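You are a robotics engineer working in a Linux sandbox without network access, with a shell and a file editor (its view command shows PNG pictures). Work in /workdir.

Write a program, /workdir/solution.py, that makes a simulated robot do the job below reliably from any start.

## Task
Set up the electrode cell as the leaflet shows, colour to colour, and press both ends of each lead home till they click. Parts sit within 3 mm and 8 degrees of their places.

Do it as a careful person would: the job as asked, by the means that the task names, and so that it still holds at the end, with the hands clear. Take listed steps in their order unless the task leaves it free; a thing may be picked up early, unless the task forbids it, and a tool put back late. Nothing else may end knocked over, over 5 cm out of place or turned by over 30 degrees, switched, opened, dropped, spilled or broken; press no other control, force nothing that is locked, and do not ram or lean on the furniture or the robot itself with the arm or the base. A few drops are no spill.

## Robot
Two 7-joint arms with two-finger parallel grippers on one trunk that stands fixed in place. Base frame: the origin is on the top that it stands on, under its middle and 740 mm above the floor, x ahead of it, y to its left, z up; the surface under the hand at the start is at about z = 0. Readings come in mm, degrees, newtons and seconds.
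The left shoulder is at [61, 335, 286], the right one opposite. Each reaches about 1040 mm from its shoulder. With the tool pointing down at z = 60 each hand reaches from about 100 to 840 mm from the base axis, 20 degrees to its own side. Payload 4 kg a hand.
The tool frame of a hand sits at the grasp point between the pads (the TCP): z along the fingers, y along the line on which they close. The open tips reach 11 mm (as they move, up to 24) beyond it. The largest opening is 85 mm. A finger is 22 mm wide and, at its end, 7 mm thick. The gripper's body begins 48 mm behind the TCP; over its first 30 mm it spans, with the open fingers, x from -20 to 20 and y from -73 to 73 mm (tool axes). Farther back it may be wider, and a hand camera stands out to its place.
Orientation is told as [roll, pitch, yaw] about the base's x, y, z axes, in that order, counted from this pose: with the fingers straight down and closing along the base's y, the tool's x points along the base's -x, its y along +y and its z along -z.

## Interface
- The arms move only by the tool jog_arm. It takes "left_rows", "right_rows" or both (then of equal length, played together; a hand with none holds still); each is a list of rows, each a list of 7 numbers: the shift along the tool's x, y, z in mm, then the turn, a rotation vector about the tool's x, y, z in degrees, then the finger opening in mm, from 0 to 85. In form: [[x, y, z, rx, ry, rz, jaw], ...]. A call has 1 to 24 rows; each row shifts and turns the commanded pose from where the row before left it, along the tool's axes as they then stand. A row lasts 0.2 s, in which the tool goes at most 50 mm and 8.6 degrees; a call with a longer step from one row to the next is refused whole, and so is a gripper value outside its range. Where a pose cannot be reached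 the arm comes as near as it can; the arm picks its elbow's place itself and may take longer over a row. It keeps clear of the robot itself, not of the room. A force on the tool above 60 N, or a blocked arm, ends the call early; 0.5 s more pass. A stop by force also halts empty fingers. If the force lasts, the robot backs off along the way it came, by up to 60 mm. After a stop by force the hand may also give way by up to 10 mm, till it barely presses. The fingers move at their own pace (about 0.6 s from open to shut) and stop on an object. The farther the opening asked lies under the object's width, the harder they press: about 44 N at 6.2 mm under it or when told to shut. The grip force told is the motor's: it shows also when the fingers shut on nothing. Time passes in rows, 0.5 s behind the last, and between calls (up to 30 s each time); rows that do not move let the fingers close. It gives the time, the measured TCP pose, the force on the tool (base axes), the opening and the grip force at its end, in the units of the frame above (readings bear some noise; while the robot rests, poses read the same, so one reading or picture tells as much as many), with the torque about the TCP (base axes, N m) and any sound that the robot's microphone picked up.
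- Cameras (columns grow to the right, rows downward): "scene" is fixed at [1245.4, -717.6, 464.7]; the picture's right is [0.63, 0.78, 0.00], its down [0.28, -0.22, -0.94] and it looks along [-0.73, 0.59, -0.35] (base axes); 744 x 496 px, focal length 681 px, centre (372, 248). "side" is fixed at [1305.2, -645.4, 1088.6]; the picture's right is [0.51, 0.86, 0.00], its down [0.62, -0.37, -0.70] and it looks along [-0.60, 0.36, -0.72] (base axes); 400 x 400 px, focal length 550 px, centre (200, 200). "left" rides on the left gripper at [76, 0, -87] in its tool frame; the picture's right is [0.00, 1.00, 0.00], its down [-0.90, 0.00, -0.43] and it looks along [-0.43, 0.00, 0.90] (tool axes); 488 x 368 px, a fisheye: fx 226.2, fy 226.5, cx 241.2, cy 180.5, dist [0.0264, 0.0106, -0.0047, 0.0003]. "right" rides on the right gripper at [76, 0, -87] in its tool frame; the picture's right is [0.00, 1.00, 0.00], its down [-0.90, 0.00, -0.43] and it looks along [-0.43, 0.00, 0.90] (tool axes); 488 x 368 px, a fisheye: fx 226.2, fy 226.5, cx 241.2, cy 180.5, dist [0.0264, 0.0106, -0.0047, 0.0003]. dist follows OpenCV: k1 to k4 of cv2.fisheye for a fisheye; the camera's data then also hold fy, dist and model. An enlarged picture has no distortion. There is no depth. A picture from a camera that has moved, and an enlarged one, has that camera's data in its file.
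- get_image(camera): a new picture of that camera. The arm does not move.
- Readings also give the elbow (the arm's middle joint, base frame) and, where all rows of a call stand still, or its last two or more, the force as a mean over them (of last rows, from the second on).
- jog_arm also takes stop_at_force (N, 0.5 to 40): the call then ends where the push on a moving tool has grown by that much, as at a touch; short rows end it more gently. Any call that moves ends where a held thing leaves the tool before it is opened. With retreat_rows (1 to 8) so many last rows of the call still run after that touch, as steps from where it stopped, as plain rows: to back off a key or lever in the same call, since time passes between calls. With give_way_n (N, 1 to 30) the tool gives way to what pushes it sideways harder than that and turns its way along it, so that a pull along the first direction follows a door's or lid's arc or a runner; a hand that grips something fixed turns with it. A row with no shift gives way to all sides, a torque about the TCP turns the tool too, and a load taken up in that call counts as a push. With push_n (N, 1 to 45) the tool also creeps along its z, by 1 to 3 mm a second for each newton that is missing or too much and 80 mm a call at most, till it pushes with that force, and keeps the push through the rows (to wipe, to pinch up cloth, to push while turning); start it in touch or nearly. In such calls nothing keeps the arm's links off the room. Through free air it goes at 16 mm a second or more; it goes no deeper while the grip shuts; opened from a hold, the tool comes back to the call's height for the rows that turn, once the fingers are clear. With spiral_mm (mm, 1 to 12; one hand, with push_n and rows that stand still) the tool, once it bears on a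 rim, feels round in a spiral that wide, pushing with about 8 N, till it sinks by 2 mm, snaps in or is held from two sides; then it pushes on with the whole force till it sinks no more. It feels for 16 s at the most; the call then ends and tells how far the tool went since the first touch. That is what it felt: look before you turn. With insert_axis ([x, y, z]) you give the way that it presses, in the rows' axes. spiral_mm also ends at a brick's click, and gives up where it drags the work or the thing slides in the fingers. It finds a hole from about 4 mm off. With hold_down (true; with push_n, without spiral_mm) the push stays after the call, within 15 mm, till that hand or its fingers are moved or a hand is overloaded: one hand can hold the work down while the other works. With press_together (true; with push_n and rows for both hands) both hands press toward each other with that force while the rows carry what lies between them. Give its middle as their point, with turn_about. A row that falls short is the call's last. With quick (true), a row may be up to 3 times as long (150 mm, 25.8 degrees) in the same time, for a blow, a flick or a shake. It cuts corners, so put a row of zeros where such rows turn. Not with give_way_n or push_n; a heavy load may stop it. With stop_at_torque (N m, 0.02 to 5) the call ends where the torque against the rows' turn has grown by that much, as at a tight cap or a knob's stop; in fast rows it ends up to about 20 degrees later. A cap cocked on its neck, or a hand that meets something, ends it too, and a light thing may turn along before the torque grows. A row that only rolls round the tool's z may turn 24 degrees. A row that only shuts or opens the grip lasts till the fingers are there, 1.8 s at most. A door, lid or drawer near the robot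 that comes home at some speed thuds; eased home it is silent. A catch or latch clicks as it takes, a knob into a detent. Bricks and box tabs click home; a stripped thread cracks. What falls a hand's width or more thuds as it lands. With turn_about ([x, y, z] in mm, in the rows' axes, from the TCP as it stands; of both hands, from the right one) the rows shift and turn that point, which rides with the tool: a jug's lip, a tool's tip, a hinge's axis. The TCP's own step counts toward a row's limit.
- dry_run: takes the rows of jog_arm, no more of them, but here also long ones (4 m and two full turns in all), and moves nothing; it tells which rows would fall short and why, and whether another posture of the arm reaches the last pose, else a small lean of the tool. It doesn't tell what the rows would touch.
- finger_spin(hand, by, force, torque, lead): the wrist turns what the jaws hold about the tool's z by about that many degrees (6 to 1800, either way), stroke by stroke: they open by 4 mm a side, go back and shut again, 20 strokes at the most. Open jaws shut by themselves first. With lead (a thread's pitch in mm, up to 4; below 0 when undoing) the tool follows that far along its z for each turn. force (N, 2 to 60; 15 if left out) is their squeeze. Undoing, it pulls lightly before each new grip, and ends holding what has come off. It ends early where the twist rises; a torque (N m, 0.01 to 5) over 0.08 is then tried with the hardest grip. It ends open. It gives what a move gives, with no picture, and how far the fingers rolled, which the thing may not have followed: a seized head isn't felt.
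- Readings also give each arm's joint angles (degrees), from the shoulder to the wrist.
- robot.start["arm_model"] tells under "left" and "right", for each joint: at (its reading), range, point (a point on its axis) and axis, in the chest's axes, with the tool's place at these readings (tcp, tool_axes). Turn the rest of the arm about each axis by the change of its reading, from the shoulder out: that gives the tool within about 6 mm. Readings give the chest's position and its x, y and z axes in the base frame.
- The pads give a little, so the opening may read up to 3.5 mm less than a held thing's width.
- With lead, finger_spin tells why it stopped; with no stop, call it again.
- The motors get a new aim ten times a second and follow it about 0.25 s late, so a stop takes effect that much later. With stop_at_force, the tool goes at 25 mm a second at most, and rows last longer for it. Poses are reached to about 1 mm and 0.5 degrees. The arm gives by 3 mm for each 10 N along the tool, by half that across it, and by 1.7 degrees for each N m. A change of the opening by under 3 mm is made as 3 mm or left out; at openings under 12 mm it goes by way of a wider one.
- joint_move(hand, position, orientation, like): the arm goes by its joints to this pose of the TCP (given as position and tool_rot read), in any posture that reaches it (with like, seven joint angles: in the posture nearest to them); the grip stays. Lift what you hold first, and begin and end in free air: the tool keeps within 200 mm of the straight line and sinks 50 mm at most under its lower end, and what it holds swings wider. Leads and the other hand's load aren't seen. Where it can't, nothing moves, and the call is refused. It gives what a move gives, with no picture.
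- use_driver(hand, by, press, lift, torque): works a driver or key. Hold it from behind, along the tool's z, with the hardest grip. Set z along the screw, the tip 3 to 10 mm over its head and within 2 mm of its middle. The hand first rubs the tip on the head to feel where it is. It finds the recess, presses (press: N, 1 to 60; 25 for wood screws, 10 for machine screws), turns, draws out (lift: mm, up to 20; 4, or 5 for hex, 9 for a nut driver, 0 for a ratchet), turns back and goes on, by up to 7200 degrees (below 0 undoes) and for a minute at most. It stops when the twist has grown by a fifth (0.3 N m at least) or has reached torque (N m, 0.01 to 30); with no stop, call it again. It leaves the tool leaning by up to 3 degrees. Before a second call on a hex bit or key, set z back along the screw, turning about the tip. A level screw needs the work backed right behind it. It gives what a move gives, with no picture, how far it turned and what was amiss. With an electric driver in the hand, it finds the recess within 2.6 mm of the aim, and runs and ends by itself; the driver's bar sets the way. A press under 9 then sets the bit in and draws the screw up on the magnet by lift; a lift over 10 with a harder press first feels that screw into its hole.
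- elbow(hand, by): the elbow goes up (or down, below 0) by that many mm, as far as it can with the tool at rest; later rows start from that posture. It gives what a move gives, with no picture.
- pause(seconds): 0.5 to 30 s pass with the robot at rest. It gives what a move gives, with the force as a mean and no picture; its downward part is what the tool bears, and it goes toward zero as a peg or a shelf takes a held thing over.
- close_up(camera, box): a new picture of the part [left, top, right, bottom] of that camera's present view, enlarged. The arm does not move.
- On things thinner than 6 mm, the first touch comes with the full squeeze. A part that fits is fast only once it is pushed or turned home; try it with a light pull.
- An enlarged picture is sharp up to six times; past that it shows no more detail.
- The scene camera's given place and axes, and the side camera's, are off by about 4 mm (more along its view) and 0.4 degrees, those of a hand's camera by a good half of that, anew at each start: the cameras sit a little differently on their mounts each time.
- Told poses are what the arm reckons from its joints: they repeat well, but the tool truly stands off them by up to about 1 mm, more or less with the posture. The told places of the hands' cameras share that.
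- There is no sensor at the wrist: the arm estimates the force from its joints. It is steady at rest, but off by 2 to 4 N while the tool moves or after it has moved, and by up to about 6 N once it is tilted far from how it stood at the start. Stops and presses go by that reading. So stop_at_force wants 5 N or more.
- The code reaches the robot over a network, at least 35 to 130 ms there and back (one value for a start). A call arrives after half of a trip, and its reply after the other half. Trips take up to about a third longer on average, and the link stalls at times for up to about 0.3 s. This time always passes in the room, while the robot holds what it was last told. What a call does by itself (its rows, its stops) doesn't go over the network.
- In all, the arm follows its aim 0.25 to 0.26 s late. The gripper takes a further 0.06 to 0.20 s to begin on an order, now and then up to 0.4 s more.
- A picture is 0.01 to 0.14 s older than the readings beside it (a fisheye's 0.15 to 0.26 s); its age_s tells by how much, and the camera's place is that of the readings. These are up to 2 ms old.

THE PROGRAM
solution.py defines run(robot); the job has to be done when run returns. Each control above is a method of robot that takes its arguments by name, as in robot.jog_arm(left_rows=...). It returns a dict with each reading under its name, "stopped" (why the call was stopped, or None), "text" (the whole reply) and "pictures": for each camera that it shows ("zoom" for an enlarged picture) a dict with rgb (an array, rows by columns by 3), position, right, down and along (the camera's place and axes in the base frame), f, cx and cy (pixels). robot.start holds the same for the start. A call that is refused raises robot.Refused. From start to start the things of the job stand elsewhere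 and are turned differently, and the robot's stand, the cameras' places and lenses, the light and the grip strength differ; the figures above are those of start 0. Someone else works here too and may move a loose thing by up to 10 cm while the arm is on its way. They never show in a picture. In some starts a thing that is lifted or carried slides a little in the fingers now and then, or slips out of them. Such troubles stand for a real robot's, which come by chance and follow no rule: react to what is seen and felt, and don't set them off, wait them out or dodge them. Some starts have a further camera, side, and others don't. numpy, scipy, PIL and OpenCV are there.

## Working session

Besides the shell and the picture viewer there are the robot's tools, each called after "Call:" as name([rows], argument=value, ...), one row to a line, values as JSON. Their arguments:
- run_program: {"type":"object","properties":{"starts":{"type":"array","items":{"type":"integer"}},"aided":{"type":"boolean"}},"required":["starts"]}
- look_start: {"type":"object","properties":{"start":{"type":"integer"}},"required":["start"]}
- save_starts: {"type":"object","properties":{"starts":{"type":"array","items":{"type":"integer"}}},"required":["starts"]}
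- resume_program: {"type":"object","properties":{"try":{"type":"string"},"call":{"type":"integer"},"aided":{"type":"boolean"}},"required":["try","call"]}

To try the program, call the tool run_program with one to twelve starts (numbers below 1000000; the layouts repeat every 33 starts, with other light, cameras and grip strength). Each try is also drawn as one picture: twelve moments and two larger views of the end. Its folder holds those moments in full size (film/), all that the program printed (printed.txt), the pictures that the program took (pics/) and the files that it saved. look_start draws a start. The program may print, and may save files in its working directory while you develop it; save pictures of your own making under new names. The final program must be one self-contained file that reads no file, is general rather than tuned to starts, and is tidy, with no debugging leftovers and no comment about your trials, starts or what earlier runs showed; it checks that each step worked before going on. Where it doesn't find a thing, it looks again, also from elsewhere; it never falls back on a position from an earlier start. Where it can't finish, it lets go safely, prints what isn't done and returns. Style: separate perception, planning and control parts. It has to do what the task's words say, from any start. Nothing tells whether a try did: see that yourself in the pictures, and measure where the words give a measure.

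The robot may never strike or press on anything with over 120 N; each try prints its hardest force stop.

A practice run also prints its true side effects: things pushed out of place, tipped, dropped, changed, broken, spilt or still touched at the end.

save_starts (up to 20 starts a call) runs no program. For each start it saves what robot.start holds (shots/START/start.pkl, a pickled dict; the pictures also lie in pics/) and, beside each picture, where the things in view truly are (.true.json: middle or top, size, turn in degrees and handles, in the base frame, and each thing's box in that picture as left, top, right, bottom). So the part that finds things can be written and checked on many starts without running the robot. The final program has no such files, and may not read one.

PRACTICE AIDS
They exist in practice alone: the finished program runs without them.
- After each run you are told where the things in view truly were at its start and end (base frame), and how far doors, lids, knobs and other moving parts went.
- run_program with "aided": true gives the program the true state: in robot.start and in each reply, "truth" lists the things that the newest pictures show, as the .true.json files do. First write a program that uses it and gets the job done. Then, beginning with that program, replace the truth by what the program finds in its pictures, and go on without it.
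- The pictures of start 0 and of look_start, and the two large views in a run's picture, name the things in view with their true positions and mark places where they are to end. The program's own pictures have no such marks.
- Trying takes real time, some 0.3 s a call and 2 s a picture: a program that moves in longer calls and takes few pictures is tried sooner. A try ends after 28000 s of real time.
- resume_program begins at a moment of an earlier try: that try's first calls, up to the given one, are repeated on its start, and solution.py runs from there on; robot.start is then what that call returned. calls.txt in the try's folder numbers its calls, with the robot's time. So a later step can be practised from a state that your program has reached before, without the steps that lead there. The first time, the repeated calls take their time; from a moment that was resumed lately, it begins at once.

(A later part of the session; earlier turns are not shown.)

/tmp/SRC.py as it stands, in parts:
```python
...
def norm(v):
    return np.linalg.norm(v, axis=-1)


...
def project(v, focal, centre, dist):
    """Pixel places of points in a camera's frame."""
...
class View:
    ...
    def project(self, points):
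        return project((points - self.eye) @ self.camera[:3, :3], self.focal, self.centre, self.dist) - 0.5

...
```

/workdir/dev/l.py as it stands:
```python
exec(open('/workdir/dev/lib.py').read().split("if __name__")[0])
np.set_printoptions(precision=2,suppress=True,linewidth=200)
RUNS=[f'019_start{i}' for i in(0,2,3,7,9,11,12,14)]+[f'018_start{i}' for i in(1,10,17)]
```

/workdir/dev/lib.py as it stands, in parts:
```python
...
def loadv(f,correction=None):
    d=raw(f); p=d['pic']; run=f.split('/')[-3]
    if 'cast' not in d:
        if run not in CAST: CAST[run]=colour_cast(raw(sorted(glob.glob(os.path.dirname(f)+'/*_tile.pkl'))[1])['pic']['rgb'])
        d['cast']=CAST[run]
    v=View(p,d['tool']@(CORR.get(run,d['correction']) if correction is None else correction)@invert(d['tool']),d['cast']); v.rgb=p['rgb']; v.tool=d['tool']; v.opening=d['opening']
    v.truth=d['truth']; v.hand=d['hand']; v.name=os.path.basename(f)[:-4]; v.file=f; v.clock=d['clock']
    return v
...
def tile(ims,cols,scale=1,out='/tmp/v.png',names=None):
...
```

```bash
cd /workdir && cat dev/dbg.py dev/hi.sh dev/lo.sh dev/tr.py dev/sum.py; W=170 dev/hi.sh 055 89 | tail -70
```

```text
# ---- dev harness ----
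import pickle, builtins, time, os, functools, traceback
np.set_printoptions(precision=1,suppress=True,linewidth=200)
def log(*a):
    with open('log.txt','a') as f: builtins.print(*a,file=f)
T0=time.time(); LIMIT=[1600,75]
TAG=['']; COUNT=[0]; TRUTH={}; CLOCK=[0]
_call=Link.call
def call(self,control,**kw):
    if COUNT[0]>LIMIT[0] or time.time()-T0>LIMIT[1]*60: raise RuntimeError('dev limit')
    try: r=_call(self,control,**kw)
    except Trouble as e:
        log('> REFUSED',e)
        if control!='joint_move': raise RuntimeError(str(e))
        raise
    COUNT[0]+=1; CLOCK[0]=r.get('clock',CLOCK[0])
    for t in r.get('truth',[]) or []: TRUTH[t['name']]=dict(t,n=COUNT[0])
    extra=[x[:150] for x in r['text'].split('\n') if x and not x.startswith(('left_','right_','chest','clock','right joints','left joints'))] if control not in('get_image','close_up') else []
    h=kw.get('hand') or ('left' if 'left_rows' in kw else 'right')
    if control in('jog_arm','joint_move'):
        opts={k:(np.round(v,2).tolist() if k=='insert_axis' else v) for k,v in kw.items() if k not in('left_rows','right_rows','hand','position','orientation','like')}
        log(f"  #{COUNT[0]} t{r['clock']} {control[:5]} {h[0]}{len(kw.get(h+'_rows',[]))}",r[h+'_position'],np.round(r[h+'_tool_rot']).astype(int).tolist(),'F',r[h+'_force'],'o',r[h+'_opening'],opts or '',extra or '')
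    return r
Link.call=call
_view=Hand.view
def view(self,picture):
    v=_view(self,picture)
    n=f"v{COUNT[0]:04d}_{TAG[0].replace(' ','-')}"
    os.makedirs('v',exist_ok=True)
    pic={k:x for k,x in picture.items() if k!='rgb'}; pic['png']=cv2.imencode('.png',picture['rgb'][...,::-1],[cv2.IMWRITE_PNG_COMPRESSION,1])[1]
    pickle.dump(dict(pic=pic,hand=self.name,tool=self.pose,opening=self.opening,correction=self.correction,cast=self.cast,truth=dict(TRUTH),clock=CLOCK[0],
        far=WORKER[0].observer.scene_camera.correction if WORKER else None,poses=dict(SCENE[0].poses) if SCENE else {},seated=set(SCENE[0].seated) if SCENE else set(),held=getattr(WORKER[0],'held',None) if WORKER else None),open('v/'+n+'.pkl','wb'))
    return v
Hand.view=view
SCENE=[]; WORKER=[]
_ji=Job.__init__
def ji(self,robot):
    os.makedirs('v',exist_ok=True); s={k:robot.start[k] for k in('arm_model','chest position','chest axes')}
    s['pictures']={k:{**p,'rgb':p['rgb'].shape} for k,p in robot.start['pictures'].items()}; pickle.dump(s,open('v/start.pk','wb'))
    _ji(self,robot); SCENE.append(self.scene); WORKER.append(self.worker)
    pickle.dump(s,open('v/start.pk','wb'))
    for t in robot.start.get('truth',[]): TRUTH[t['name']]=dict(t,n=0)
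Job.__init__=ji
def scene_pic(link,target,radius,tag,cam='scene'):
    p=link.robot.start['pictures'][cam]; v=(target-p['position'])@frame(p['along'],p['right']); c=np.array([p['cx'],p['cy']])+p['f']*v[:2]/v[2]; h=p['f']*radius/v[2]
    r=link.call('close_up',camera=cam,box=[int(x) for x in (*np.maximum(c-h,0),*np.minimum(c+h,[744,496]))])['pictures']['zoom']
    pic={k:x for k,x in r.items() if k!='rgb'}; pic['png']=cv2.imencode('.png',r['rgb'][...,::-1])[1]; W=WORKER[0]
    pickle.dump(dict(pic=pic,hand=cam,tool=W.hand.pose,opening=W.hand.opening,correction=np.eye(4),cast=np.ones(3),truth=dict(TRUTH),clock=CLOCK[0],poses=dict(SCENE[0].poses),seated=set(SCENE[0].seated),held=W.held),open(f'v/v{COUNT[0]:04d}_{tag}.pkl','wb'))
TN={'holder':'electrode holder','glass':'glass cell','magnet':'stirring magnet','lid':'cell lid','yellow electrode':'yellow gas tube'}
def tr(name):
    t=TRUTH.get(TN.get(name,name))
    return f"true#{t['n']} {np.array(t['centre']).astype(int).tolist()} y{t['yaw']:.0f} t{t['tilt']}" if t else ''
def fmt(x):
    if isinstance(x,np.ndarray) and x.shape!=(4,4): return str(x) if x.shape==(3,) else ''
    if isinstance(x,Cord): return 'z'+str(x.places[::4,2].round().astype(int).tolist())+' e'+str(np.minimum(x.errors[::4],9).round().astype(int).tolist())
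    if isinstance(x,Hoist): return f'Hoist({x.cost:.1f}'+(')' if x.tool is None else f' at {origin(x.tool)} hang {x.hang:.0f} to {origin(x.touchdown)})')
    if isinstance(x,Plan): return f"Plan({x.cost:.1f})" if x.grasp is None else f"Plan({x.cost:.1f} tilt {np.degrees(np.arctan2(x.grasp[2,0],-x.grasp[2,2])):.0f} G{origin(x.grasp)} to {fmt(x.goal)})"
    if isinstance(x,np.ndarray) and x.shape==(4,4): return f"{origin(x)}z{np.round(axis(x,2),2).tolist()}y{np.degrees(np.arctan2(x[1,0],x[0,0])):.1f}"
    if isinstance(x,(float,np.floating)): return f"{x:.2f}"
    if isinstance(x,list): return f'[{len(x)}]'
    if isinstance(x,tuple): return ' '.join(map(fmt,x))
    return str(x)[:60]
DEPTH=[0]
def trace(owner,fn,tag=True,pose_=True,pre=False):
    f=getattr(owner,fn) if owner else globals()[fn]
    def g(*a,**k):
        name=next((x for x in a if isinstance(x,str)),''); old=TAG[0]; P=SCENE[0].poses if SCENE else {}; was=P.get(name)
        if tag: TAG[0]=f"{fn}-{name}"
        if pre: log('>'+' '*DEPTH[0]+f"#{COUNT[0]} {fn} {name} ...")
        DEPTH[0]+=1; t=time.process_time()
        try: r=f(*a,**k)
        except Trouble as e:
            log('>'+' '*(DEPTH[0]-1)+f"#{COUNT[0]} {fn} {name} TROUBLE {e}",tr(name)); raise
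        finally: DEPTH[0]-=1; TAG[0]=old
        now=P.get(name); t=time.process_time()-t
        log('>'+' '*DEPTH[0]+f"#{COUNT[0]} {fn} {name}",'' if r is None else '= '+fmt(r),*([fmt(now),f"d{origin(now)-origin(was)}" if was is not None and now is not was else '',tr(name)] if pose_ and now is not None else []),f'cpu{t:.0f}' if t>3 else '')
        return r
    setattr(owner,fn,g) if owner else globals().__setitem__(fn,g)
for fn in('inspect','inspect_end','inspect_cord','sight','align_scene_camera','refine','in_hand','survey','calibrate','check','find_sockets'):
    if hasattr(Observer,fn): trace(Observer,fn)
for fn in('take','insert','let_go','put_down','drag','press_home','fetch','hoist','lay_out'):
    if hasattr(Worker,fn): trace(Worker,fn,pose_=fn=='let_go')
for fn in('attempt','shake_out'):
    if hasattr(Job,fn): trace(Job,fn,pose_=False)
trace(Helper,'park',False,False); trace(Hand,'hold_down',False,False)
for fn in('plan_install','plan_fetch','plan_hoist','plan_nudge','find_leaflet'):
    if fn in globals(): trace(None,fn,False,False)
_sk=Observer.sketch
def sk(self,names,*a,**k):
    _sk(self,names,*a,**k)
    for n in names: log('> sketch',n,fmt(self.scene.poses.get(n)),tr(n))
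Observer.sketch=sk
_fit=fit
def fit(*a,**k):
    r=_fit(*a,**k)
    if traceback.extract_stack(limit=2)[0].name not in('best_fit','<genexpr>','<listcomp>','calibrate'): log(f'>      share {r[1]:.2f}')
    return r
_lu=Hand.line_up
def lu(self,goal,way,d):
    a=_lu(self,goal,way,d); e=origin(self.pose-goal); GOAL[0]=goal; return a
Hand.line_up=lu
GOAL=[None]; CURVE=[]
_pr=Hand.press
def pr(self,goal,way,idle,*a):
    g=self.go; cur=[]
    def note(): F=self.force-idle; cur.append(f"{origin(goal-self.pose)@way:.1f}:{-F@way:.0f}"+(f"/{norm(F-way*(F@way)):.0f}" if norm(F-way*(F@way))>4 else '')+('!' if 'heard' in self.link.reply['text'] else ''))
    def go(*a,**k): r=g(*a,**k); note(); return r
    note(); self.go=go; e=origin(self.pose-goal)
    try: r=_pr(self,goal,way,idle,*a)
    finally: del self.go
    log('>     press',e-way*(e@way),' '.join(cur[-9:])); return r
Hand.press=pr
_sp=SceneCamera.picture
def sp(self,target,radius):
    c=self.link.close_up; got=[]; self.link.close_up=lambda *a:(got.append(c(*a)),got[0])[1]
    try: v=_sp(self,target,radius)
    finally: del self.link.close_up
    r=got[0]; pic={k:x for k,x in r.items() if k!='rgb'}; pic['png']=cv2.imencode('.png',r['rgb'][...,::-1],[cv2.IMWRITE_PNG_COMPRESSION,1])[1]; W=WORKER[0]; t=W.hand.pose
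    pickle.dump(dict(pic=pic,hand='scene',tool=t,opening=W.hand.opening,correction=invert(t)@self.correction@t,cast=self.cast,truth=dict(TRUTH),clock=CLOCK[0],poses=dict(SCENE[0].poses),seated=set(SCENE[0].seated),held=W.held),open(f"v/v{COUNT[0]:04d}_far{TAG[0].replace(' ','-')}.pkl",'wb'))
    return v
SceneCamera.picture=sp
_si=Observer.sight
def si(self,name,held,helper):
    r=_si(self,name,held,helper); t=TRUTH.get(name); h=TRUTH.get(SEATS[name][0]); P=self.hand.pose@r
    s=f">   sight moved {origin(r-held)} {gap(r,held)[1]:.0f}deg"
    if t and h and name in CONNECTORS:
        e=origin(P-self.scene.seat(name))[:2]-(np.array(t['centre'])-3.5*heading(t['yaw'])-h['centre'])[:2]; s+=f" err {e} true tilt {t['tilt']} believed {angle(axis(P,2),Z):.0f}"
    log(s); return r
Observer.sight=si
_fe=Scene.find_ends
def fe(self,*a):
    r=_fe(self,*a); log('>      ends',r,self.doubtful or '',*(['WEDGED',self.wedged] if self.wedged else []),[len(x) for x in self.cables.values()]); return r
Scene.find_ends=fe
_ph=plan_install
def plan_install(arm,scene,name,_f=_ph):
    if sort_of(name) in TAILS: pickle.dump(({k:v for k,v in scene.__dict__.items() if k!='kinds'},name),open(f'v/plan{COUNT[0]}.pk','wb'))
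    return _f(arm,scene,name)
_sk2=Hand.seek
def sk2(self,way):
    a=self.pose; _sk2(self,way); log(f'>     seek from {origin(GOAL[0]-a)@way:.1f} to {origin(GOAL[0]-self.pose)@way:.1f}',origin(self.pose-a))
Hand.seek=sk2
_cal=calibrate
def calibrate(series,h):
    c=_cal(series,h); log('> calib',origin(c@CAMERA)-origin(CAMERA),np.round(rotvec(c[:3,:3]),2).tolist(),*[np.array([carry(t@c@invert(t),s) for t,s in S]).round(1).tolist() for S in series]); return c
_tv=Hand.travel
def tv(self,world,stations,posture,cruise=0.0):
    r=_tv(self,world,stations,posture,cruise)
    if not r:
        log('>     no route',self.name,origin(self.aim),origin(stations[0]))
        pickle.dump(dict(solids=world.solids,sp=self.spheres(),start=self.aim,q=self.joints,st=stations,po=posture,cruise=cruise,hand=self.name),open(f'v/route{COUNT[0]}.pk','wb'))
    return r
Hand.travel=tv
_run=run
def run(robot):
    try: _run(robot)
    except Exception as e: log('> EXC',repr(e),[f'{f.name}:{f.lineno}' for f in traceback.extract_tb(e.__traceback__)][-7:]); builtins.print('EXC',repr(e))
    log('> end cpu',round(time.process_time()),'clock',CLOCK[0])
#!/bin/bash
# hi.sh run-number start [grep pattern]
r=$(ls -d /workdir/runs/*$1_start$2); grep '^>' $r/log.txt | grep -E "${3:-.}" | cut -c2-${W:-210}
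#!/bin/bash
# lo.sh run start first last
r=$(ls -d /workdir/runs/*$1_start$2); awk -v a=$3 -v b=$4 '{if(match($0,/#[0-9]+/)){n=substr($0,RSTART+1,RLENGTH-1)+0} if(n>=a&&n<=b)print}' $r/log.txt | sed -e "s/'stop_at_force'/saf/; s/the force on the tool changed by as much as was asked; the.*backed//; s/jog_a //; s/stopped in row/STOP/" | cut -c1-${W:-230}
import pickle,glob,sys
# tr.py RUN_START first last names(short, comma)  : truth changes over time
r,s=sys.argv[1].split('_'); a,b=int(sys.argv[2]),int(sys.argv[3]); last={}
for f in sorted(glob.glob(f'/workdir/runs/{r}_start{s}/v/v*.pkl')):
    n=int(f.split('/')[-1][1:5])
    if not a<=n<=b: continue
    t=pickle.load(open(f,'rb'))['truth']; out=[]
    for k in t:
        sh=''.join(w[0] for w in k.split())
        if len(sys.argv)>4 and sh not in sys.argv[4].split(','): continue
        c=[int(x) for x in t[k]['centre']]
        if k not in last or max(abs(x-y) for x,y in zip(c,last[k]))>4: out.append(f"{sh}{c}t{t[k]['tilt']}".replace(' ','')); last[k]=c
    if out: print(f.split('/')[-1][1:24],*out)
# sum.py RUN [starts]: one line for each try, and its troubles
import sys,glob,re,os
runs=sorted(glob.glob(f'/workdir/runs/{sys.argv[1]}_start*'),key=lambda r:int(r.split('start')[1]))
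ab=lambda n:''.join(w[0] for w in n.split()) if ' ' in n else n[:2]
for r in runs:
    s=r.split('start')[1]
    if sys.argv[2:] and s not in sys.argv[2:]: continue
    L=[l for l in open(r+'/log.txt') if l[0]=='>']; out=[]; pend=''
    for l in L:
        m=re.match(r'> *#(\d+) (\w+) ((?:\w+ (?:electrode|connector|plug))|\w+|) ?(.*)',l)
        if l.startswith('> EXC') or l.startswith('> REFUSED') : out.append(l[2:230].strip())
        if 'no route' in l: pend+='R'
        if re.match(r'> +press',l): pend+='.'
        if re.match(r'> +seek',l): pend+='s'
        if not m: continue
        n,fn,name,rest=m.groups()
        if fn in('fetch','hoist','drag','press_home','put_down') and not(fn=='put_down' and l[1]==' '): pend+={'fetch':'F','hoist':'H','drag':'n','press_home':'P','put_down':'B'}[fn]
        if fn in('inspect','inspect_end') and '= False' in rest: pend+='?'
        if fn=='attempt':
            t=re.search(r'TROUBLE (.*?)( true#|$)',rest); out.append(ab(name)+pend+(f'#{n}[{t.group(1).strip().replace("the ","").replace(name+" ","")}]' if t else '')); pend=''
    print(s+':',' '.join(out),pend,'|',re.findall(r'#(\d+)',''.join(L[-6:]))[-1:],L[-1][2:].strip(),open(r+'/printed.txt').read().strip()[:200] if os.path.exists(r+'/printed.txt') else '')
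  #852 park   
 #852 press_home green plug = True 
 #855 check green plug = True [ 559.3 -197.5   47.8]z[0.02, -1.0, -0.01]y1.3 d[ 0.6 -1.2 -0.5] true#855 [558, -195, 47] y-1 t92 
#855 attempt green plug  cpu5
 #858 find_sockets   
      ends ['red plug']  [0, 149, 94]
 #867 inspect_end red plug = True [ 605.9 -294.8    7.1]z[0.64, 0.77, 0.03]y141.3 d[-2.2  1.5  1. ] true#867 [604, -297, 6] y-41 t90 
 #867 plan_install red plug = Plan(5.2 tilt 90 G[ 9.5 18.2  9. ] to [ 601.  -192.8   48. ]z[0.0, -1.0, -0.0]y0.1) 
      share 0.60
  #871 refine red plug = True [ 606.3 -295.2    7.1]z[0.64, 0.77, 0.03]y141.1 d[ 0.4 -0.4  0. ] true#871 [604, -297, 6] y-41 t90 
 #876 take red plug  
      share 0.90
      share 0.88
      share 0.52
  #881 sight red plug = [-9.4 -0.4 21.1]z[1.0, 0.0, 0.02]y-89.5 
   sight moved [-0.1 -0.4  0.8] 1deg
  #885 hold_down   
     press [0.1 0.  0.2] 5.4:0 3.8:-0 2.6:0 1.5:0 0.5:2 0.0:3 -0.6:4
     press [-0.5 -0.   0. ] 13.1:6 10.1:5 9.8:7/4 9.3:8 8.8:10 8.4:12/4 7.7:14/5 7.3:15/5 3.3:12!
  #910 let_go red plug  [ 600.6 -192.5   48. ]z[0.0, -1.0, 0.0]y0.0  true#910 [600, -189, 48] y-176 t91 
  #912 park   
 #912 insert red plug = True 
 #915 check red plug = True [ 600.4 -192.5   48.3]z[-0.0, -1.0, -0.0]y-0.3 d[-0.1  0.1  0.3] true#915 [600, -189, 48] y-176 t91 
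#915 attempt red plug  cpu4
 #918 find_sockets   
      ends ['blue plug']  [99, 0, 0]
 #927 inspect_end blue plug = True [ 366.4 -306.3    6. ]z[-0.88, 0.48, 0.02]y61.4 d[ 0.4  0.9 -0.1] true#927 [368, -308, 6] y56 t90 
 #927 plan_install blue plug = Plan(6.1 tilt -90 G[  1.4 -20.5   9. ] to [ 643.2 -192.9   48.1]z[0.0, -1.0, -0.0]y-179.8) 
      share 0.61
  #931 refine blue plug = True [ 366.2 -306.1    6. ]z[-0.88, 0.48, 0.02]y61.5 d[-0.2  0.2  0. ] true#931 [368, -308, 6] y56 t90 
 #936 take blue plug  
      share 0.00
      share 0.81
      share 0.57
  #940 sight blue plug = [ 8.1 -0.3 20.7]z[-1.0, 0.0, 0.02]y-90.1 
   sight moved [-0.2 -0.3  0.5] 1deg
  #944 hold_down   
     press [-0.3 -0.  -0. ] 4.9:0 3.9:-0 2.2:-0 1.4:2 0.4:2 -0.4:4
     press [-1.2 -0.  -0.5] 12.4:6 9.4:5 8.9:7 8.5:9/4 8.1:10 7.8:11/4 7.3:13/5 6.6:15/4 2.5:12/4!
  #969 let_go blue plug  [ 642.1 -191.7   47.4]z[0.0, -1.0, 0.01]y-179.9  true#969 [642, -189, 48] y1 t90 
  #971 park   
 #971 insert blue plug = True 
 #974 check blue plug = True [ 643.1 -192.7   48.4]z[-0.0, -1.0, 0.0]y-0.1 d[ 1.1 -1.   0.9] true#974 [642, -189, 48] y1 t90 
#974 attempt blue plug  cpu4
      share 0.38
#978 check blue connector = True [ 469.7 -103.9  147.5]z[-0.0, -0.0, 1.0]y105.3 d[-1.   0.9 -0.2] true#978 [466, -106, 148] y-163 t0 
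      share 0.37
#982 check green connector = True [ 440.5 -133.3  148.1]z[-0.02, 0.01, 1.0]y-84.7 d[-4.8 -0.8 -0.4] true#982 [443, -135, 148] y-14 t3 
      share 0.37
#986 check red connector = True [ 470.8 -131.4  147.6]z[0.02, 0.02, 1.0]y-144.9 d[-1.1 -1.4 -0.3] true#986 [468, -134, 148] y-136 t2 
#989 check blue plug = True [ 643.1 -192.4   48.5]z[-0.0, -1.0, 0.0]y-0.1 d[-0.1  0.3  0.1] true#989 [642, -189, 48] y1 t90 
#992 check green plug = True [ 559.  -197.8   48.3]z[0.0, -1.0, -0.0]y0.3 d[-0.6  0.2  0.4] true#992 [558, -196, 48] y0 t90 
 #995 find_sockets   
 #998 check green plug = True [ 559.  -197.4   48.2]z[-0.0, -1.0, -0.0]y-0.1 d[-0.   0.4 -0.1] true#998 [558, -196, 48] y0 t90 
  #1004 hold_down   
     press [-0.5 -0.   0.2] 11.9:18 11.7:21 11.5:22 11.6:25/4 10.5:26 10.1:28/5 9.7:30/4 9.4:32/5 9.2:33/5
  #1033 park   
 #1033 press_home green plug = True 
 #1036 check green plug = True [ 559.6 -197.7   47.7]z[0.02, -1.0, -0.01]y1.2 d[ 0.6 -0.3 -0.5] true#1036 [559, -196, 48] y1 t91 
#1036 attempt green plug  
#1039 check red plug = True [ 600.9 -196.3   48.5]z[-0.0, -1.0, 0.0]y-0.1 d[ 0.5 -3.9  0.1] true#1039 [600, -189, 48] y-179 t90 
 #1042 find_sockets   
 #1045 check red plug = True [ 600.8 -192.5   48.4]z[0.0, -1.0, -0.0]y0.1 d[-0.1  3.8 -0.1] true#1045 [600, -189, 48] y-179 t90 
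  #1051 hold_down   
     press [0.2 0.  0.3] 14.5:16 14.4:19 14.3:21 14.3:23 14.2:26 14.3:27 14.3:29/4 14.2:32/5 14.1:34/5
  #1078 park   
 #1078 press_home red plug = True 
 #1081 check red plug = True [ 601.1 -192.2   48.4]z[0.0, -1.0, -0.0]y0.3 d[ 0.4  0.4 -0. ] true#1081 [600, -189, 48] y-179 t90 
#1081 attempt red plug  
 end cpu 120 clock 1591.9
```

```bash
cd /workdir && W=190 dev/hi.sh 055 89 | grep -n "" | sed -n '/yellow elec.*attempt\|attempt magnet/,$p' | grep -v share | cut -d: -f2- | awk '{if(match($0,/#[0-9]+/)){n=substr($0,RSTART+1,RLENGTH-1)+0} if(n>=745&&n<=856)print}'; W=170 dev/lo.sh 055 89 776 806 | grep -v '^>'; python3 dev/tr.py 055_89 150 600 sm,gc,p,cl
```

```text
#751 survey  = [4] 
 sketch blue plug [ 366.  -307.2    6.1]z[-0.86, 0.51, -0.0]y-64.5 true#751 [368, -308, 6] y56 t90
 sketch green plug [ 500.7 -308.6    6.1]z[0.27, 0.96, 0.01]y126.8 true#751 [499, -311, 6] y162 t90
 sketch red plug [ 608.1 -296.3    6.1]z[0.69, 0.72, -0.0]y-78.8 true#751 [604, -297, 6] y-40 t90
 #754 find_sockets   
      ends ['green plug'] {'red plug'} [47, 101, 28]
 #763 inspect_end green plug = True [ 500.2 -308.7    6. ]z[0.31, 0.95, 0.06]y164.2 d[-0.5 -0.1 -0.1] true#763 [499, -311, 6] y162 t90 
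 #763 plan_install green plug = Plan(4.9 tilt 75 G[12.  18.1  8.8] to [ 558.9 -192.7   48. ]z[0.0, -1.0, -0.0]y0.3) 
  #767 refine green plug = True [ 500.2 -309.4    6. ]z[0.3, 0.95, 0.06]y164.5 d[ 0.  -0.7  0. ] true#767 [499, -311, 6] y162 t90 
 #772 take green plug  
  #777 sight green plug = [-2.3 -1.5 24.5]z[0.96, -0.01, -0.29]y-101.0 
   sight moved [ 0.9 -1.5  1.2] 2deg
  #781 hold_down   
     press [ 0.8  0.  -0.1] 5.9:0 5.5:1 4.8:3 1.7:-1 1.7:1 1.6:3 -0.5:2
     press [ 0.2  0.  -0.1] 8.2:15 8.0:17 7.7:20 6.7:21/4 4.6:20 3.5:21 1.3:23 0.8:24 -0.1:27
  #813 let_go green plug  [ 560.4 -189.9   46.7]z[0.0, -1.0, 0.0]y0.6  true#813 [558, -195, 48] y0 t90 
  #815 park   
 #815 insert green plug = False 
 #818 check green plug = True [ 558.7 -196.3   48.3]z[0.02, -1.0, 0.0]y1.1 d[-1.7 -6.4  1.5] true#818 [558, -195, 48] y0 t90 
  #825 hold_down   
     press [0.1 0.  1.1] 11.6:14 11.4:15 11.4:18 11.2:20 11.0:22 10.7:24 10.5:27/4 10.3:29/5 10.4:32/5
  #852 park   
 #852 press_home green plug = True 
 #855 check green plug = True [ 559.3 -197.5   47.8]z[0.02, -1.0, -0.01]y1.3 d[ 0.6 -1.2 -0.5] true#855 [558, -195, 47] y-1 t92 
#855 attempt green plug  cpu5
  #778 t1182.7 l1 [299.4, 270.5, 499.7] [0, 0, 120] F [-2.9, 1.8, 2.2] o 0.0  
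  #779 t1187.8 l18 [629.0, -68.3, 138.2] [15, 0, -135] F [-1.7, 3.6, 1.9] o 0.0  
  #780 t1191.6 l15 [634.8, -74.1, 109.3] [15, 0, -135] F [0.0, 1.9, 3.8] o 0.0 {saf: 6.0} ["STOP 15 (left hand): the force on the tool changed by as much as was asked; th
  #781 t1192.6 l2 [636.5, -75.6, 109.1] [15, 0, -135] F [-7.6, 6.7, 17.0] o 0.0 {'push_n': 25, 'hold_down': True} 
  #782 t1193.3 r1 [550.8, -228.3, 69.0] [-17, -16, 95] F [0.8, -0.4, -2.7] o 11.7  
  #783 t1194.3 r2 [550.7, -223.2, 69.4] [-17, -16, 95] F [0.6, 0.0, -1.5] o 11.7 {saf: 6.0} 
  #784 t1195.0 r1 [550.5, -218.6, 69.0] [-17, -16, 95] F [1.9, -0.8, -1.5] o 11.7 {saf: 6.0} 
  #785 t1195.8 r1 [551.9, -218.3, 69.3] [-17, -16, 95] F [2.2, -1.0, -2.0] o 11.7  
  #786 t1196.5 r1 [551.3, -217.9, 69.3] [-17, -16, 95] F [2.4, -2.2, -2.4] o 11.7  
  #787 t1197.3 r1 [552.1, -217.2, 69.4] [-17, -16, 95] F [2.8, -4.2, -1.6] o 11.7  
  #788 t1198.8 r1 [551.3, -214.1, 69.2] [-17, -16, 95] F [1.9, -0.1, 0.3] o 11.7  
  #789 t1199.5 r1 [551.2, -214.1, 69.2] [-17, -16, 95] F [2.4, -1.8, 0.4] o 11.7  
  #790 t1200.3 r1 [551.3, -214.0, 69.1] [-17, -16, 95] F [1.1, -4.3, 1.1] o 11.7  
  #791 t1201.0 r1 [551.2, -211.9, 69.3] [-17, -16, 95] F [1.7, -3.2, 0.9] o 11.7  
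  #792 t1201.8 r1 [551.3, -211.1, 69.2] [-17, -16, 95] F [1.2, -5.1, 1.0] o 11.7  
  #793 t1202.5 r1 [551.6, -208.1, 69.3] [-17, -16, 95] F [1.4, -3.4, 0.4] o 11.7  
  #794 t1203.3 r1 [551.5, -207.6, 69.2] [-17, -16, 95] F [1.4, -5.4, 1.1] o 11.7  
  #795 t1204.1 r1 [551.6, -207.2, 69.0] [-17, -16, 95] F [0.6, -7.3, 1.5] o 11.7  
  #796 t1204.8 r1 [551.7, -206.8, 68.7] [-17, -16, 94] F [0.0, -9.4, 1.2] o 11.7  
  #797 t1205.6 r1 [551.8, -206.6, 68.7] [-17, -15, 94] F [1.3, -10.9, 0.2] o 11.7  
  #798 t1206.3 r1 [552.1, -206.4, 68.4] [-17, -15, 94] F [-0.3, -13.8, 2.0] o 11.7  
  #799 t1207.1 r1 [552.1, -206.1, 68.5] [-17, -15, 94] F [0.2, -15.6, 0.5] o 11.7  
  #800 t1207.8 r1 [552.1, -205.9, 68.6] [-17, -15, 94] F [0.2, -18.2, 0.6] o 11.7  
  #801 t1208.6 r1 [552.1, -205.6, 68.4] [-17, -15, 94] F [0.0, -21.0, 0.8] o 11.7  
  #802 t1209.4 r1 [552.2, -204.6, 68.2] [-17, -15, 94] F [-0.8, -21.6, 1.0] o 11.7  
  #803 t1210.1 r1 [551.9, -202.5, 68.0] [-17, -15, 94] F [0.2, -21.2, -1.1] o 11.7  
  #804 t1210.9 r1 [552.0, -201.4, 68.0] [-17, -14, 94] F [0.5, -22.1, -0.7] o 11.7  
  #805 t1211.6 r1 [552.1, -199.2, 68.1] [-17, -14, 94] F [-0.8, -23.8, -0.6] o 12.0  
  #806 t1212.4 r1 [552.1, -198.7, 68.1] [-17, -14, 94] F [-0.9, -25.5, -0.3] o 12.0  
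0156_in_hand-lid.pkl gc[455,-118,65]t0 sm[456,-117,45]t0 cl[455,-106,123]t0 gc[734,-242,9]t84 p[530,-118,56]t0
0166_check-lid.pkl cl[455,-106,98]t0
0329_inspect_end-blue-c gc[404,-354,6]t87
0449_check-green-connec gc[388,-369,6]t87
0494_sight-green-connec gc[443,-132,174]t0
0553_check-green-connec sm[456,-106,45]t0 gc[447,-133,148]t2
```

```bash
cd /workdir && sed -n 1,140p src/e_plan.py
```

```text
class Handling(NamedTuple):
    """How a kind of part is gripped, by its round body, and put in."""
    width: float
    body: tuple                         # the stretch of its axis that the pads may hold
    bite: float                         # how much of that they should
    steepest: float                     # how far the fingers may lean from that axis as it goes in
    gape: float                         # the opening to come with, the one to hold with and the one to let go with
    hold: float
    leave: float
    lift: float                         # how far it is lifted clear
    entry: float                        # how far it goes into its seat
    mouth: float                        # how far the seat's mouth lies behind the seated part's origin


HOVER = 60.0                            # the hand takes a last look from so far before a grasp
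STANDOFF = 16.0                         # and with the part so far before its seat's mouth
STRADDLE = 40.0                         # the opening with one finger inside the glass and one outside
TOPPLE = 14.0                           # how far the top of a magnet on its rim is dragged to tip it over
DANGLE = 400.0                          # how far a lead reaches down from the end that is held
DROOP = {"connector": 32 * X, "plug": 38 * Z}         # where it hangs then, in that end's frame
CORD_GAPE = 16.0                        # the opening to come to a cable with
HANDLING = {
    "glass": Handling(56, (25, 60), 22, 45, 72, 52, 66, 15, 11, 11),
    "magnet": Handling(19, (0, 11), 6.5, 0, 29, 14, 21, 15, 45, 45),
    "lid": Handling(60, (8, 22), 12, 30, 76, 55, 70, 15, 10, 8),
    "electrode": Handling(12, (-14, 14), 17, 105, 22, 6, 18, 48, 44, -14),
    "connector": Handling(15, (-10.5, 10.5), 13, 105, 22, 5, 21, 25, 10, -15),
    "plug": Handling(12, (-7, 14), 19, 105, 20, 3, 18, 25, 14, -14),
}


def centred(name, held):
    """How a round part lies in the tool frame once the pads have closed on its sides or its ends."""
    along = axis(held, 2)
    flat = unit(along * (Y if abs(along[1]) > 0.75 else X + Z))
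    place = middle(name, held) if name != "lid" else origin(held)
    R = turn(unit(np.cross(along, flat)), angle(along, flat))
    return pose(place * [1, 0, 1], R) @ shifted(held, -place)


def load_spheres(name, held):
    """Spheres round a part that lies so in the tool frame."""
    rows = []
    for T, half, _ in placed(held, KINDS[name].solids):
        radius = min(half)
        spans = [np.linspace(radius - h, h - radius, int(np.ceil((h - radius) / radius * 1.5)) + 1) for h in half]
        rows += [(*centre, radius) for centre in carry(T, block(*spans))]
    return np.array(rows)


def covered(G, stations, tip):
    """Which of these places on a part's axis the pads cover."""
    line = carry(invert(G), stations[:, None] * Z)
    return (abs(line[..., 0]) < 10.5) & (line[..., 2] < tip - 1.5) & (line[..., 2] > tip - 30)


def grasps(name, T, least=0.45):
    """Tool poses on a part, in its own frame, and how poor a hold each gives."""
    how, upright = HANDLING[sort_of(name)], is_upright(T)
    low, high = how.body
    if upright:
        rolls, stations = np.arange(0, 180, 15), high - np.array([0.5, 0.75][:1 + (name != "magnet")]) * how.bite
    else:                                                 # close level with the table
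        rolls, stations = np.degrees(np.arctan2(T[2, 1], T[2, 0])) + np.array([0, -10, 10]), np.arange(low - 6, high + 7, 2)
    roll, tilt, station, flip = grid(rolls, np.arange(-150, 151, 15), stations, [0, 180])
    keep = abs(tilt) <= (45 if upright else 150)
    roll, tilt, station, flip = roll[keep], tilt[keep], station[keep], flip[keep]
    G = spin(X, 180 * (T[2, 2] < -0.7)) @ pose(station[:, None] * Z, turn(Z, roll) @ turn(Y, tilt) @ DOWN @ turn(Z, flip))
    tools, tip = T @ G, tip_reach(how.width)
    down = -tools[:, 2, 2]
    corner = 11 * abs(tools[:, 2, 0]) + (how.gape / 2 + 7) * abs(tools[:, 2, 1])
    floor = T[2, 3] - (how.width / 2 if not upright else {"electrode": 100, "connector": 10.5}.get(sort_of(name), 0))
    depth = np.minimum(np.interp(abs(tilt), [0, 90], [how.bite / 2, 7]),
                       (tools[:, 2, 3] - corner - floor - 2) / np.maximum(down, 0.05))
    G = G @ pose((depth - tip)[:, None] * Z)
    held = 0.5 * covered(G, np.arange(low + 0.25, high, 0.5), tip).sum(1)
    weight = 12 if sort_of(name) in TAILS and least > 0.3 else 4        # what is to click needs a firm hold
    cost = weight * (1 - np.minimum(held / (0.88 * how.bite - 0.5), 1)) + (1 - down) + 5 * abs(tools[:, 2, 1])
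    keep = (held >= least * how.bite) & (down > 0.45)
    G, cost = G[keep], cost[keep]
    own = Obstacles(KINDS[name].solids[1:], -np.inf)
    cost += squeeze(np.minimum(*(own.room(G, hand_spheres(w)) for w in (how.gape, how.width))) + 0.5) / 2
    return G[np.isfinite(cost)], cost[np.isfinite(cost)]


def squeeze(room):
    """The cost of having so little room."""
    return np.where(room > 0.3, 4 * np.exp(-np.maximum(room, 0) / 2.5), np.inf)


def backed(tools, distance):
    return tools @ pose(-distance * Z)


def cheapest(cost, likeness=None):
    """The indices of the finite costs, lowest first; of those that are alike, only the lowest."""
    order = np.argsort(cost)[:np.isfinite(cost).sum()]
    if likeness is None or not len(order):
        return order
    return order[np.sort(np.unique(np.round(likeness[order]), axis=0, return_index=True)[1])]


def manner(name, G):
    """What tells grasps apart as a part goes in: their roll doesn't, unless the part's own does."""
    return np.c_[G[:, 2, 0] * 10, G[:, 2, 2] * 10, G[:, 2, 3] / 2, G[:, 0, :2] * 10 * (name == "lid"),
                 G[:, 0, :3] * (sort_of(name) == "connector")]


def reach_costs(arm, world, tools, gape):
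    """Postures and costs to come to these tool poses with open fingers, and to lift from them."""
    postures, cost = arm.best_postures(np.stack([backed(tools, HOVER), tools, shifted(tools, 50 * Z)], 1), world)
    live = np.isfinite(cost)
    cost[live] += 2 * squeeze(np.min([world.room(backed(tools[live], d), hand_spheres(gape)) for d in (0, 20, HOVER)], 0))
    return postures, cost


def shunned(scene, tools):
    """The cost of trying again much like what went wrong."""
    return sum(5 * np.exp(-(distance / 30) ** 2 - (degrees / 20) ** 2)
               for distance, degrees in (gap(miss, tools) for miss in scene.misses))


def tangle(tools, gape, strands):
    """The cost of the cables and ends that would get under the open fingers, or between them and be snagged."""
    cost = np.zeros(len(tools))
    for places, snag, touch in strands:
        local, radii = carry(invert(tools), places[:, :3]), places[:, 3]
        behind = tip_reach(gape) + 1 + radii - local[..., 2]
        x, y = abs(local[..., 0]) - radii, abs(local[..., 1]) - radii - gape / 2
        within = (behind > 0) & (x < np.interp(behind, [36, 46], [12, 22]))
        between, under = within & (y < 0), within & (y > -2 * radii) & (y < np.interp(behind, [0, 8, 38, 48], [8, 14, 15, 36]))
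        flat, thick = places[:, 2] < 4.5, radii > 3.6
        cost += np.maximum(between * np.where(flat, min(0.3 * snag, 5), snag),
                           under * np.where(thick, 12, np.where(flat, touch, max(3, snag / 6, touch)))).max(-1, initial=0)
    return cost


def pick_costs(arm, scene, name, tools, gape):
```

```bash
cd /workdir && cat dev/cr.py; sed -n 1,120p src/c_things.py; ls runs/055_start89/v | sed -n '/v0777/,/v1045/p' | tr '\n' ' '
```

```text
# cr.py cols run_start:colour-end:n1,n2,...  : crops round the true place of an end, in the dumps at or just before these calls
exec(open('/workdir/dev/l.py').read())
ims=[];names=[];R=float(os.environ.get('R',36))
for a in sys.argv[2:]:
    run,name,ns=a.split(':'); name=name.replace('-',' '); name+=' connector' if ' ' not in name else ''
    F=sorted(glob.glob(f'/workdir/runs/{run.replace("_","_start")}/v/v0*.pkl')+glob.glob(f'/workdir/runs/{run.replace("_","_start")}/v/v1*.pkl'))
    for n in ns.split(','):
        f=[f for f in F if int(os.path.basename(f)[1:5])<=int(n)][-1]; v=loadv(f); t=raw(f)['truth'][name]
        p=np.array(t['centre'],float); x,y=v.project(p); k=v.focal[0]/norm(p-v.eye)*R
        M=np.array([[k/110,0,x-k],[0,k/110,y-k]]); ims.append(cv2.warpAffine(v.rgb,M,(220,220),flags=cv2.WARP_INVERSE_MAP|cv2.INTER_CUBIC)); names.append(f"{run[4:]} {os.path.basename(f)[1:5]} t{t['tilt']}")
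tile(ims,int(sys.argv[1]),1,names=names)


# ---- The things of the job. Each has a frame whose z points up as it stands, or back as it goes in ----

LEADS = ("blue", "green", "red")
CONNECTORS, PLUGS = ([f"{colour} {end}" for colour in LEADS] for end in ("connector", "plug"))
HOLES = {"yellow": (-13.4, 13.4), "blue": (13.4, 13.4), "red": (13.4, -13.4), "green": (-13.4, -13.4)}
SOCKETS = {"green": 28.0, "red": 70.0, "blue": 112.0}
RACK = {"red": -60.0, "yellow": -20.0, "green": 20.0, "blue": 60.0}
RING = np.array([-75.0, 0, 35])         # the middle of the ring's floor on the potentiostat
TAILS = {"connector": [17.0, 0, 4.7], "plug": [0.0, 0, 23]}           # where the cable leaves each end of a lead
CABLE = 340.0                           # how far apart those ends may be taken
TABLE = ((-60.0, 1100.0), (-420.0, 420.0))

# Where each part belongs, in the order of the leaflet: on which thing, and how in that thing's frame.
SEATS = {
    "glass": ("potentiostat", pose(RING)),
    "magnet": ("glass", pose([0, 0, 4])),
    "lid": ("potentiostat", pose(RING + 52 * Z)),
    **{f"{colour} electrode": ("lid", pose([x, y, 36])) for colour, (x, y) in HOLES.items()},
    **{f"{colour} connector": (f"{colour} electrode", pose([0, 0, 24.5])) for colour in LEADS},
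    **{f"{colour} plug": ("potentiostat", pose([SOCKETS[colour], -74.3, 48], turn(X, 90))) for colour in LEADS},
}


class Rest(NamedTuple):
    """One way in which a thing may rest, and the round mark by which it is spotted then."""
    attitude: np.ndarray                # its pose, with the mark straight above the origin
    height: float                       # of the mark
    look: str
    radius: float
    inner: float = 0.0                  # of a mark that is a ring
    turns: int = 1                      # how many headings to try
    reach: float = 6.0
    spread: tuple = (4, 4, 1, 0.3, 0.3, 15)


class Kind(NamedTuple):
    model: list
    solids: list                        # its body first
    rests: list
    size: float                         # radius of a ball that holds it
    enough: float = 0.42                # the share of its outline that shows it beyond doubt
    patience: int = 1                   # how many times more marks to try for a faint thing


def lying(colour, radius):
    return Rest(pose(radius * Z, turn(Y, 90)), radius, colour, 8, turns=8, spread=(5, 5, 2, 8, 8, 25))


def electrode(colour):
    radius, look, top = (2.6, "light", 26) if colour == "yellow" else (1.7, "yellow", 24)
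    return Kind([(rod(-14 * Z, 14 * Z, 5.9), colour), (rod(14 * Z, top * Z, radius), look)],
                [post(-14 * Z, 14 * Z, 6), post(-58 * Z, -14 * Z, 3), post(14 * Z, top * Z, radius)],
                [Rest(pose(68 * Z), 72, colour, 7, spread=(4, 4, 1.5, 1, 1, 0.01)), lying(colour, 6)], 30)


def holder(colours):
    """The holder with these electrodes in it."""
    heads = [(rod([RACK[c], 0, 54], [RACK[c], 0, 82], 5.9), c) for c in colours]
    return Kind([(block([-82, 82], [-20.5, 20.5], [54]), "light"), *heads],
                [box([-83, 83], [-22, 22], [0, 55]), box([-89, 89], [-36, 36], [0, 10])],
                [Rest(pose(-RACK[c] * X), 72, c, 7, 0, 30, 10, (5, 5, 1, 0.1, 0.1, 8)) for c in colours[:2]], 100, 0.3)


def connector(colour):
    return Kind([(rod(-10.5 * Z, 10.5 * Z, 7.5), colour)],
                [post(-10.5 * Z, 10.5 * Z, 7.5), post([7, 0, 4.7], [17, 0, 4.7], 2.4)],
                [lying(colour, 7.5), Rest(pose(10.5 * Z), 12, colour, 8, spread=(4, 4, 2, 5, 5, 0.01))], 20)


def plug(colour):
    return Kind([(rod(-14 * Z, 14 * Z, 6), colour), (rod(14 * Z, 23 * Z, 3.6, 2.3), colour),
                 (rod(-27.5 * Z, -14 * Z, 1.7), "light")],
                [post(-14 * Z, 14 * Z, 6), post(-28 * Z, -14 * Z, 1.8), post(14 * Z, 24 * Z, 3)], [lying(colour, 6)], 30)


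KINDS = {
    "potentiostat": Kind(
        [(rod(RING, RING + 11 * Z, 34.3), "dark"), (disc(RING + 11 * Z, 28.5), "pale"),
         (block([-139.4, 30], [-59.7, 59.7], [35]), "light"), (block([0, 139.4], [-59.7, 59.7], [83.5]), "light")],
        [box([-140, 140], [-60, 60], [0, 35]), box([0, 140], [-60.5, 60], [0, 84]), post(RING, RING + 11 * Z, 34.5),
         post([-75, 45, 35], [-75, 45, 111], 4)],
        [Rest(pose([75, 0, 0]), 46, "dark", 34.3, 28.5, 24, 20, (6, 6, 0.3, 0.05, 0.05, 10))], 160),
    "leaflet": Kind(
        [(np.array([[x, y, z] for x in (-210, 210) for y, z in ((-96, 2), (56, 263))], float), "light")],
        [(pose([0, -20, 132], turn(X, -30.2)), np.array([214, 8, 156]), False), box([-214, 214], [-50, 100], [0, 70]),
         box([-214, 214], [10, 100], [0, 180])],
        [], 260),
    "holder": holder(list(HOLES)),
    "glass": Kind(
        [(disc(60 * Z, 28), "pale"), (disc(60 * Z, 25), "dim")], [post(0 * Z, 60 * Z, 28)],
        [Rest(pose(), 60, "pale", 28.3, 24.7, reach=4, spread=(4, 4, 1, 0.3, 0.3, 0.01))], 45),
    "magnet": Kind(
        [(np.r_[rod(1 * Z, 10 * Z, 9.5), rod(0 * Z, 11 * Z, 8.4)], "light")], [post(0 * Z, 11 * Z, 9.5)],
        [Rest(pose(), 8, "light", 10, spread=(4, 4, 1, 0.3, 0.3, 0.01)),
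         Rest(pose([-5.5, 0, 9.5], turn(Y, 90)), 12, "light", 9, turns=7, spread=(4, 4, 1, 0.3, 0.3, 20))], 15, 0.6),
    "lid": Kind(
        [(rod(8 * Z, 22 * Z, 30), "light"), *((block([4.7 * s, 9.4 * s], [28, 52.7], [14, 22]), "light") for s in (-1, 1)),
         *((disc([x, y, 22], 9), colour) for colour, (x, y) in HOLES.items())],
        [post(0 * Z, 22 * Z, 30), box([-10, 10], [25, 53], [13, 22])],
        [Rest(pose(), 20, "light", 30, turns=12, reach=8)], 55),
    **{f"{colour} electrode": electrode(colour) for colour in HOLES},
    **{f"{colour} connector": connector(colour) for colour in LEADS},
    **{f"{colour} plug": plug(colour) for colour in LEADS},
}
FALLEN_GLASS = KINDS["glass"]._replace(
    model=[(rod(0 * Z, 60 * Z, 28), "pale"), (disc(4 * Z, 25), "dim"), (disc(60 * Z, 25), "dim")], enough=0.28, patience=4,
    rests=[Rest(pose([-30, 0, 28], turn(Y, 90)), 28, "pale", 30, turns=12, reach=8, spread=(4, 4, 1, 2, 2, 15))])
RINGS = {colour: (disc([x, -60.5, 48], 11.2, Y), colour) for colour, x in SOCKETS.items()}
FRONT = [*RINGS.values(), KINDS["potentiostat"].model[-1]]
GLASS_FLOOR = [(disc(4 * Z, 25), "dim")]
MAGNET_IN_GLASS = [(KINDS["magnet"].model[0][0], "pale")]


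def beside(body, view, places):
    """Which of these places a view shows clear of a connector's body."""
    free = np.ones(view.size[::-1], np.uint8)
    cv2.fillConvexPoly(free, cv2.convexHull(np.int32(view.project(carry(body, rod(-11 * Z, 11 * Z, 8))))), 0)
    x, y = np.moveaxis(np.clip(view.project(places), 0, view.size - 1).astype(int), -1, 0)
v0777_farsight-green-plug.pkl v0818_check-green-plug.pkl v0855_check-green-plug.pkl v0858_find_sockets-.pkl v0861_inspect_end-red-plug.pkl v0864_inspect_end-red-plug.pkl v0867_inspect_end-red-plug.pkl v0871_refine-red-plug.pkl v0880_sight-red-plug.pkl v0881_farsight-red-plug.pkl v0915_check-red-plug.pkl v0918_find_sockets-.pkl v0921_inspect_end-blue-plug.pkl v0924_inspect_end-blue-plug.pkl v0927_inspect_end-blue-plug.pkl v0931_refine-blue-plug.pkl v0939_sight-blue-plug.pkl v0940_farsight-blue-plug.pkl v0974_check-blue-plug.pkl v0977_check-blue-connector.pkl v0978_farcheck-blue-connector.pkl v0981_check-green-connector.pkl v0982_farcheck-green-connector.pkl v0985_check-red-connector.pkl v0986_farcheck-red-connector.pkl v0989_check-blue-plug.pkl v0992_check-green-plug.pkl v0995_find_sockets-.pkl v0998_check-green-plug.pkl v1036_check-green-plug.pkl v1039_check-red-plug.pkl v1042_find_sockets-.pkl v1045_check-red-plug.pkl 
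```

```bash
cd /workdir && R=35 python3 dev/cr.py 3 055_89:green-plug:818,855,992,998,1036,915 ; W=170 dev/lo.sh 055 89 822 852 | grep -v '^>' | cut -c1-110
```

```text
  #822 t1236.6 l1 [299.6, 270.0, 499.2] [0, 0, -150] F [-2.1, 2.1, 3.1] o 0.0  
  #823 t1241.0 l16 [640.2, -51.1, 137.3] [22, -21, -139] F [-3.4, 1.9, 2.1] o 0.0  
  #824 t1244.7 l15 [640.8, -67.4, 111.1] [22, -21, -139] F [-2.2, 2.2, 5.2] o 0.0 {saf: 6.0} ["STOP 15 (left h
  #825 t1245.6 l2 [642.2, -69.3, 110.9] [23, -20, -139] F [-4.8, 7.7, 13.6] o 0.0 {'push_n': 25, 'hold_down': 
  #826 t1247.2 r5 [559.0, -230.0, 98.8] [0, 0, -90] F [1.9, 0.5, -0.7] o 17.7 {saf: 6.0} 
  #827 t1248.3 r3 [559.0, -229.1, 84.5] [0, 0, -90] F [1.8, -1.0, -1.6] o 17.7 {saf: 6.0} 
  #828 t1250.7 r9 [559.2, -230.4, 65.1] [0, 0, -90] F [1.6, -0.3, -1.0] o 17.7 {saf: 6.0} 
  #829 t1251.7 r1 [559.2, -230.5, 65.5] [0, 0, -90] F [1.7, -0.6, -1.1] o 7.5  
  #830 t1252.4 r1 [559.1, -228.6, 65.1] [0, 0, -90] F [1.7, -0.8, -0.6] o 7.5  
  #831 t1253.2 r1 [559.5, -227.0, 65.2] [0, 0, -90] F [1.4, -0.9, -0.3] o 7.5  
  #832 t1253.9 r1 [559.3, -224.6, 65.6] [0, 0, -90] F [1.5, 0.2, -0.9] o 7.5  
  #833 t1254.7 r1 [558.8, -222.8, 65.7] [0, 0, -90] F [1.4, -1.6, -0.8] o 8.1  
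  #834 t1255.4 r1 [559.1, -222.7, 65.5] [0, 0, -90] F [0.1, -3.7, 0.7] o 7.5  
  #835 t1256.2 r1 [559.0, -222.6, 65.5] [0, 0, -90] F [0.3, -6.6, -0.1] o 7.5  
  #836 t1257.0 r1 [559.0, -222.5, 65.6] [0, -1, -90] F [0.4, -9.5, 0.0] o 8.1  
  #837 t1257.7 r1 [559.2, -222.4, 65.3] [0, -1, -90] F [0.7, -12.0, 1.5] o 7.5  
  #838 t1258.5 r1 [559.2, -222.3, 65.3] [0, -1, -90] F [-0.5, -14.2, 0.7] o 8.1  
  #839 t1259.2 r1 [559.1, -222.1, 65.4] [0, -1, -90] F [0.3, -15.7, 0.8] o 8.1  
  #840 t1260.0 r1 [559.1, -222.1, 65.4] [0, -1, -90] F [0.6, -18.3, 0.9] o 8.1  
  #841 t1260.8 r1 [559.2, -221.9, 65.4] [0, -1, -90] F [-0.6, -20.4, 1.2] o 8.1  
  #842 t1261.5 r1 [559.3, -221.7, 65.3] [0, -2, -90] F [-0.4, -23.1, 1.6] o 8.1  
  #843 t1262.3 r1 [559.1, -221.4, 65.2] [0, -2, -91] F [0.2, -24.7, 1.4] o 8.1  
  #844 t1263.0 r1 [559.2, -221.2, 65.1] [0, -2, -91] F [-1.0, -27.2, 2.1] o 8.1  
  #845 t1263.8 r1 [559.2, -221.0, 65.0] [0, -2, -91] F [-1.0, -30.0, 2.4] o 8.1  
  #846 t1264.5 r1 [559.2, -221.1, 65.0] [0, -2, -91] F [-1.0, -32.8, 2.7] o 8.1  
  #848 t1267.3 r6 [559.2, -223.2, 64.7] [0, -2, -90] F [0.1, 1.7, 0.0] o 7.5  
  #849 t1268.3 r1 [557.6, -224.5, 64.2] [0, -2, -91] F [-0.4, 1.4, 0.3] o 18.5  
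  #850 t1271.0 r7 [559.3, -222.8, 123.4] [0, -2, -91] F [0.7, 0.5, -0.3] o 18.5  
  #851 t1272.1 l3 [640.7, -55.2, 129.7] [22, -21, -139] F [-2.3, 1.3, 2.5] o 0.0  
  #852 t1276.7 l16 [301.2, 270.8, 500.3] [0, 0, -150] F [-1.3, 1.5, 1.8] o 0.0  
```

View /tmp/v.png

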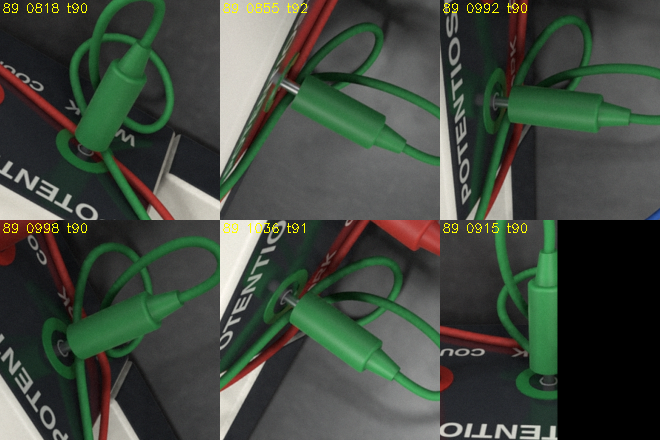

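```bash
cd /workdir && cat > /tmp/a.py <<'E'
exec(open('/workdir/dev/l.py').read())
import glob
ims=[];names=[]
for n in ('0754','0777_far','0881_far','0858','0995','1042'):
    f=sorted(glob.glob(f'/workdir/runs/055_start89/v/v{n}*.pkl'))[0]; v=loadv(f)
    p=np.array([556,-185,45.]); x,y=v.project(p); k=v.focal[0]/norm(p-v.eye)*45
    M=np.array([[k/170,0,x-k],[0,k/170,y-k]]); ims.append(cv2.warpAffine(v.rgb,M,(340,340),flags=cv2.WARP_INVERSE_MAP|cv2.INTER_CUBIC)); names.append(n)
tile(ims,3,1,names=names)
E
python3 /tmp/a.py
```

```text
(no output)
```

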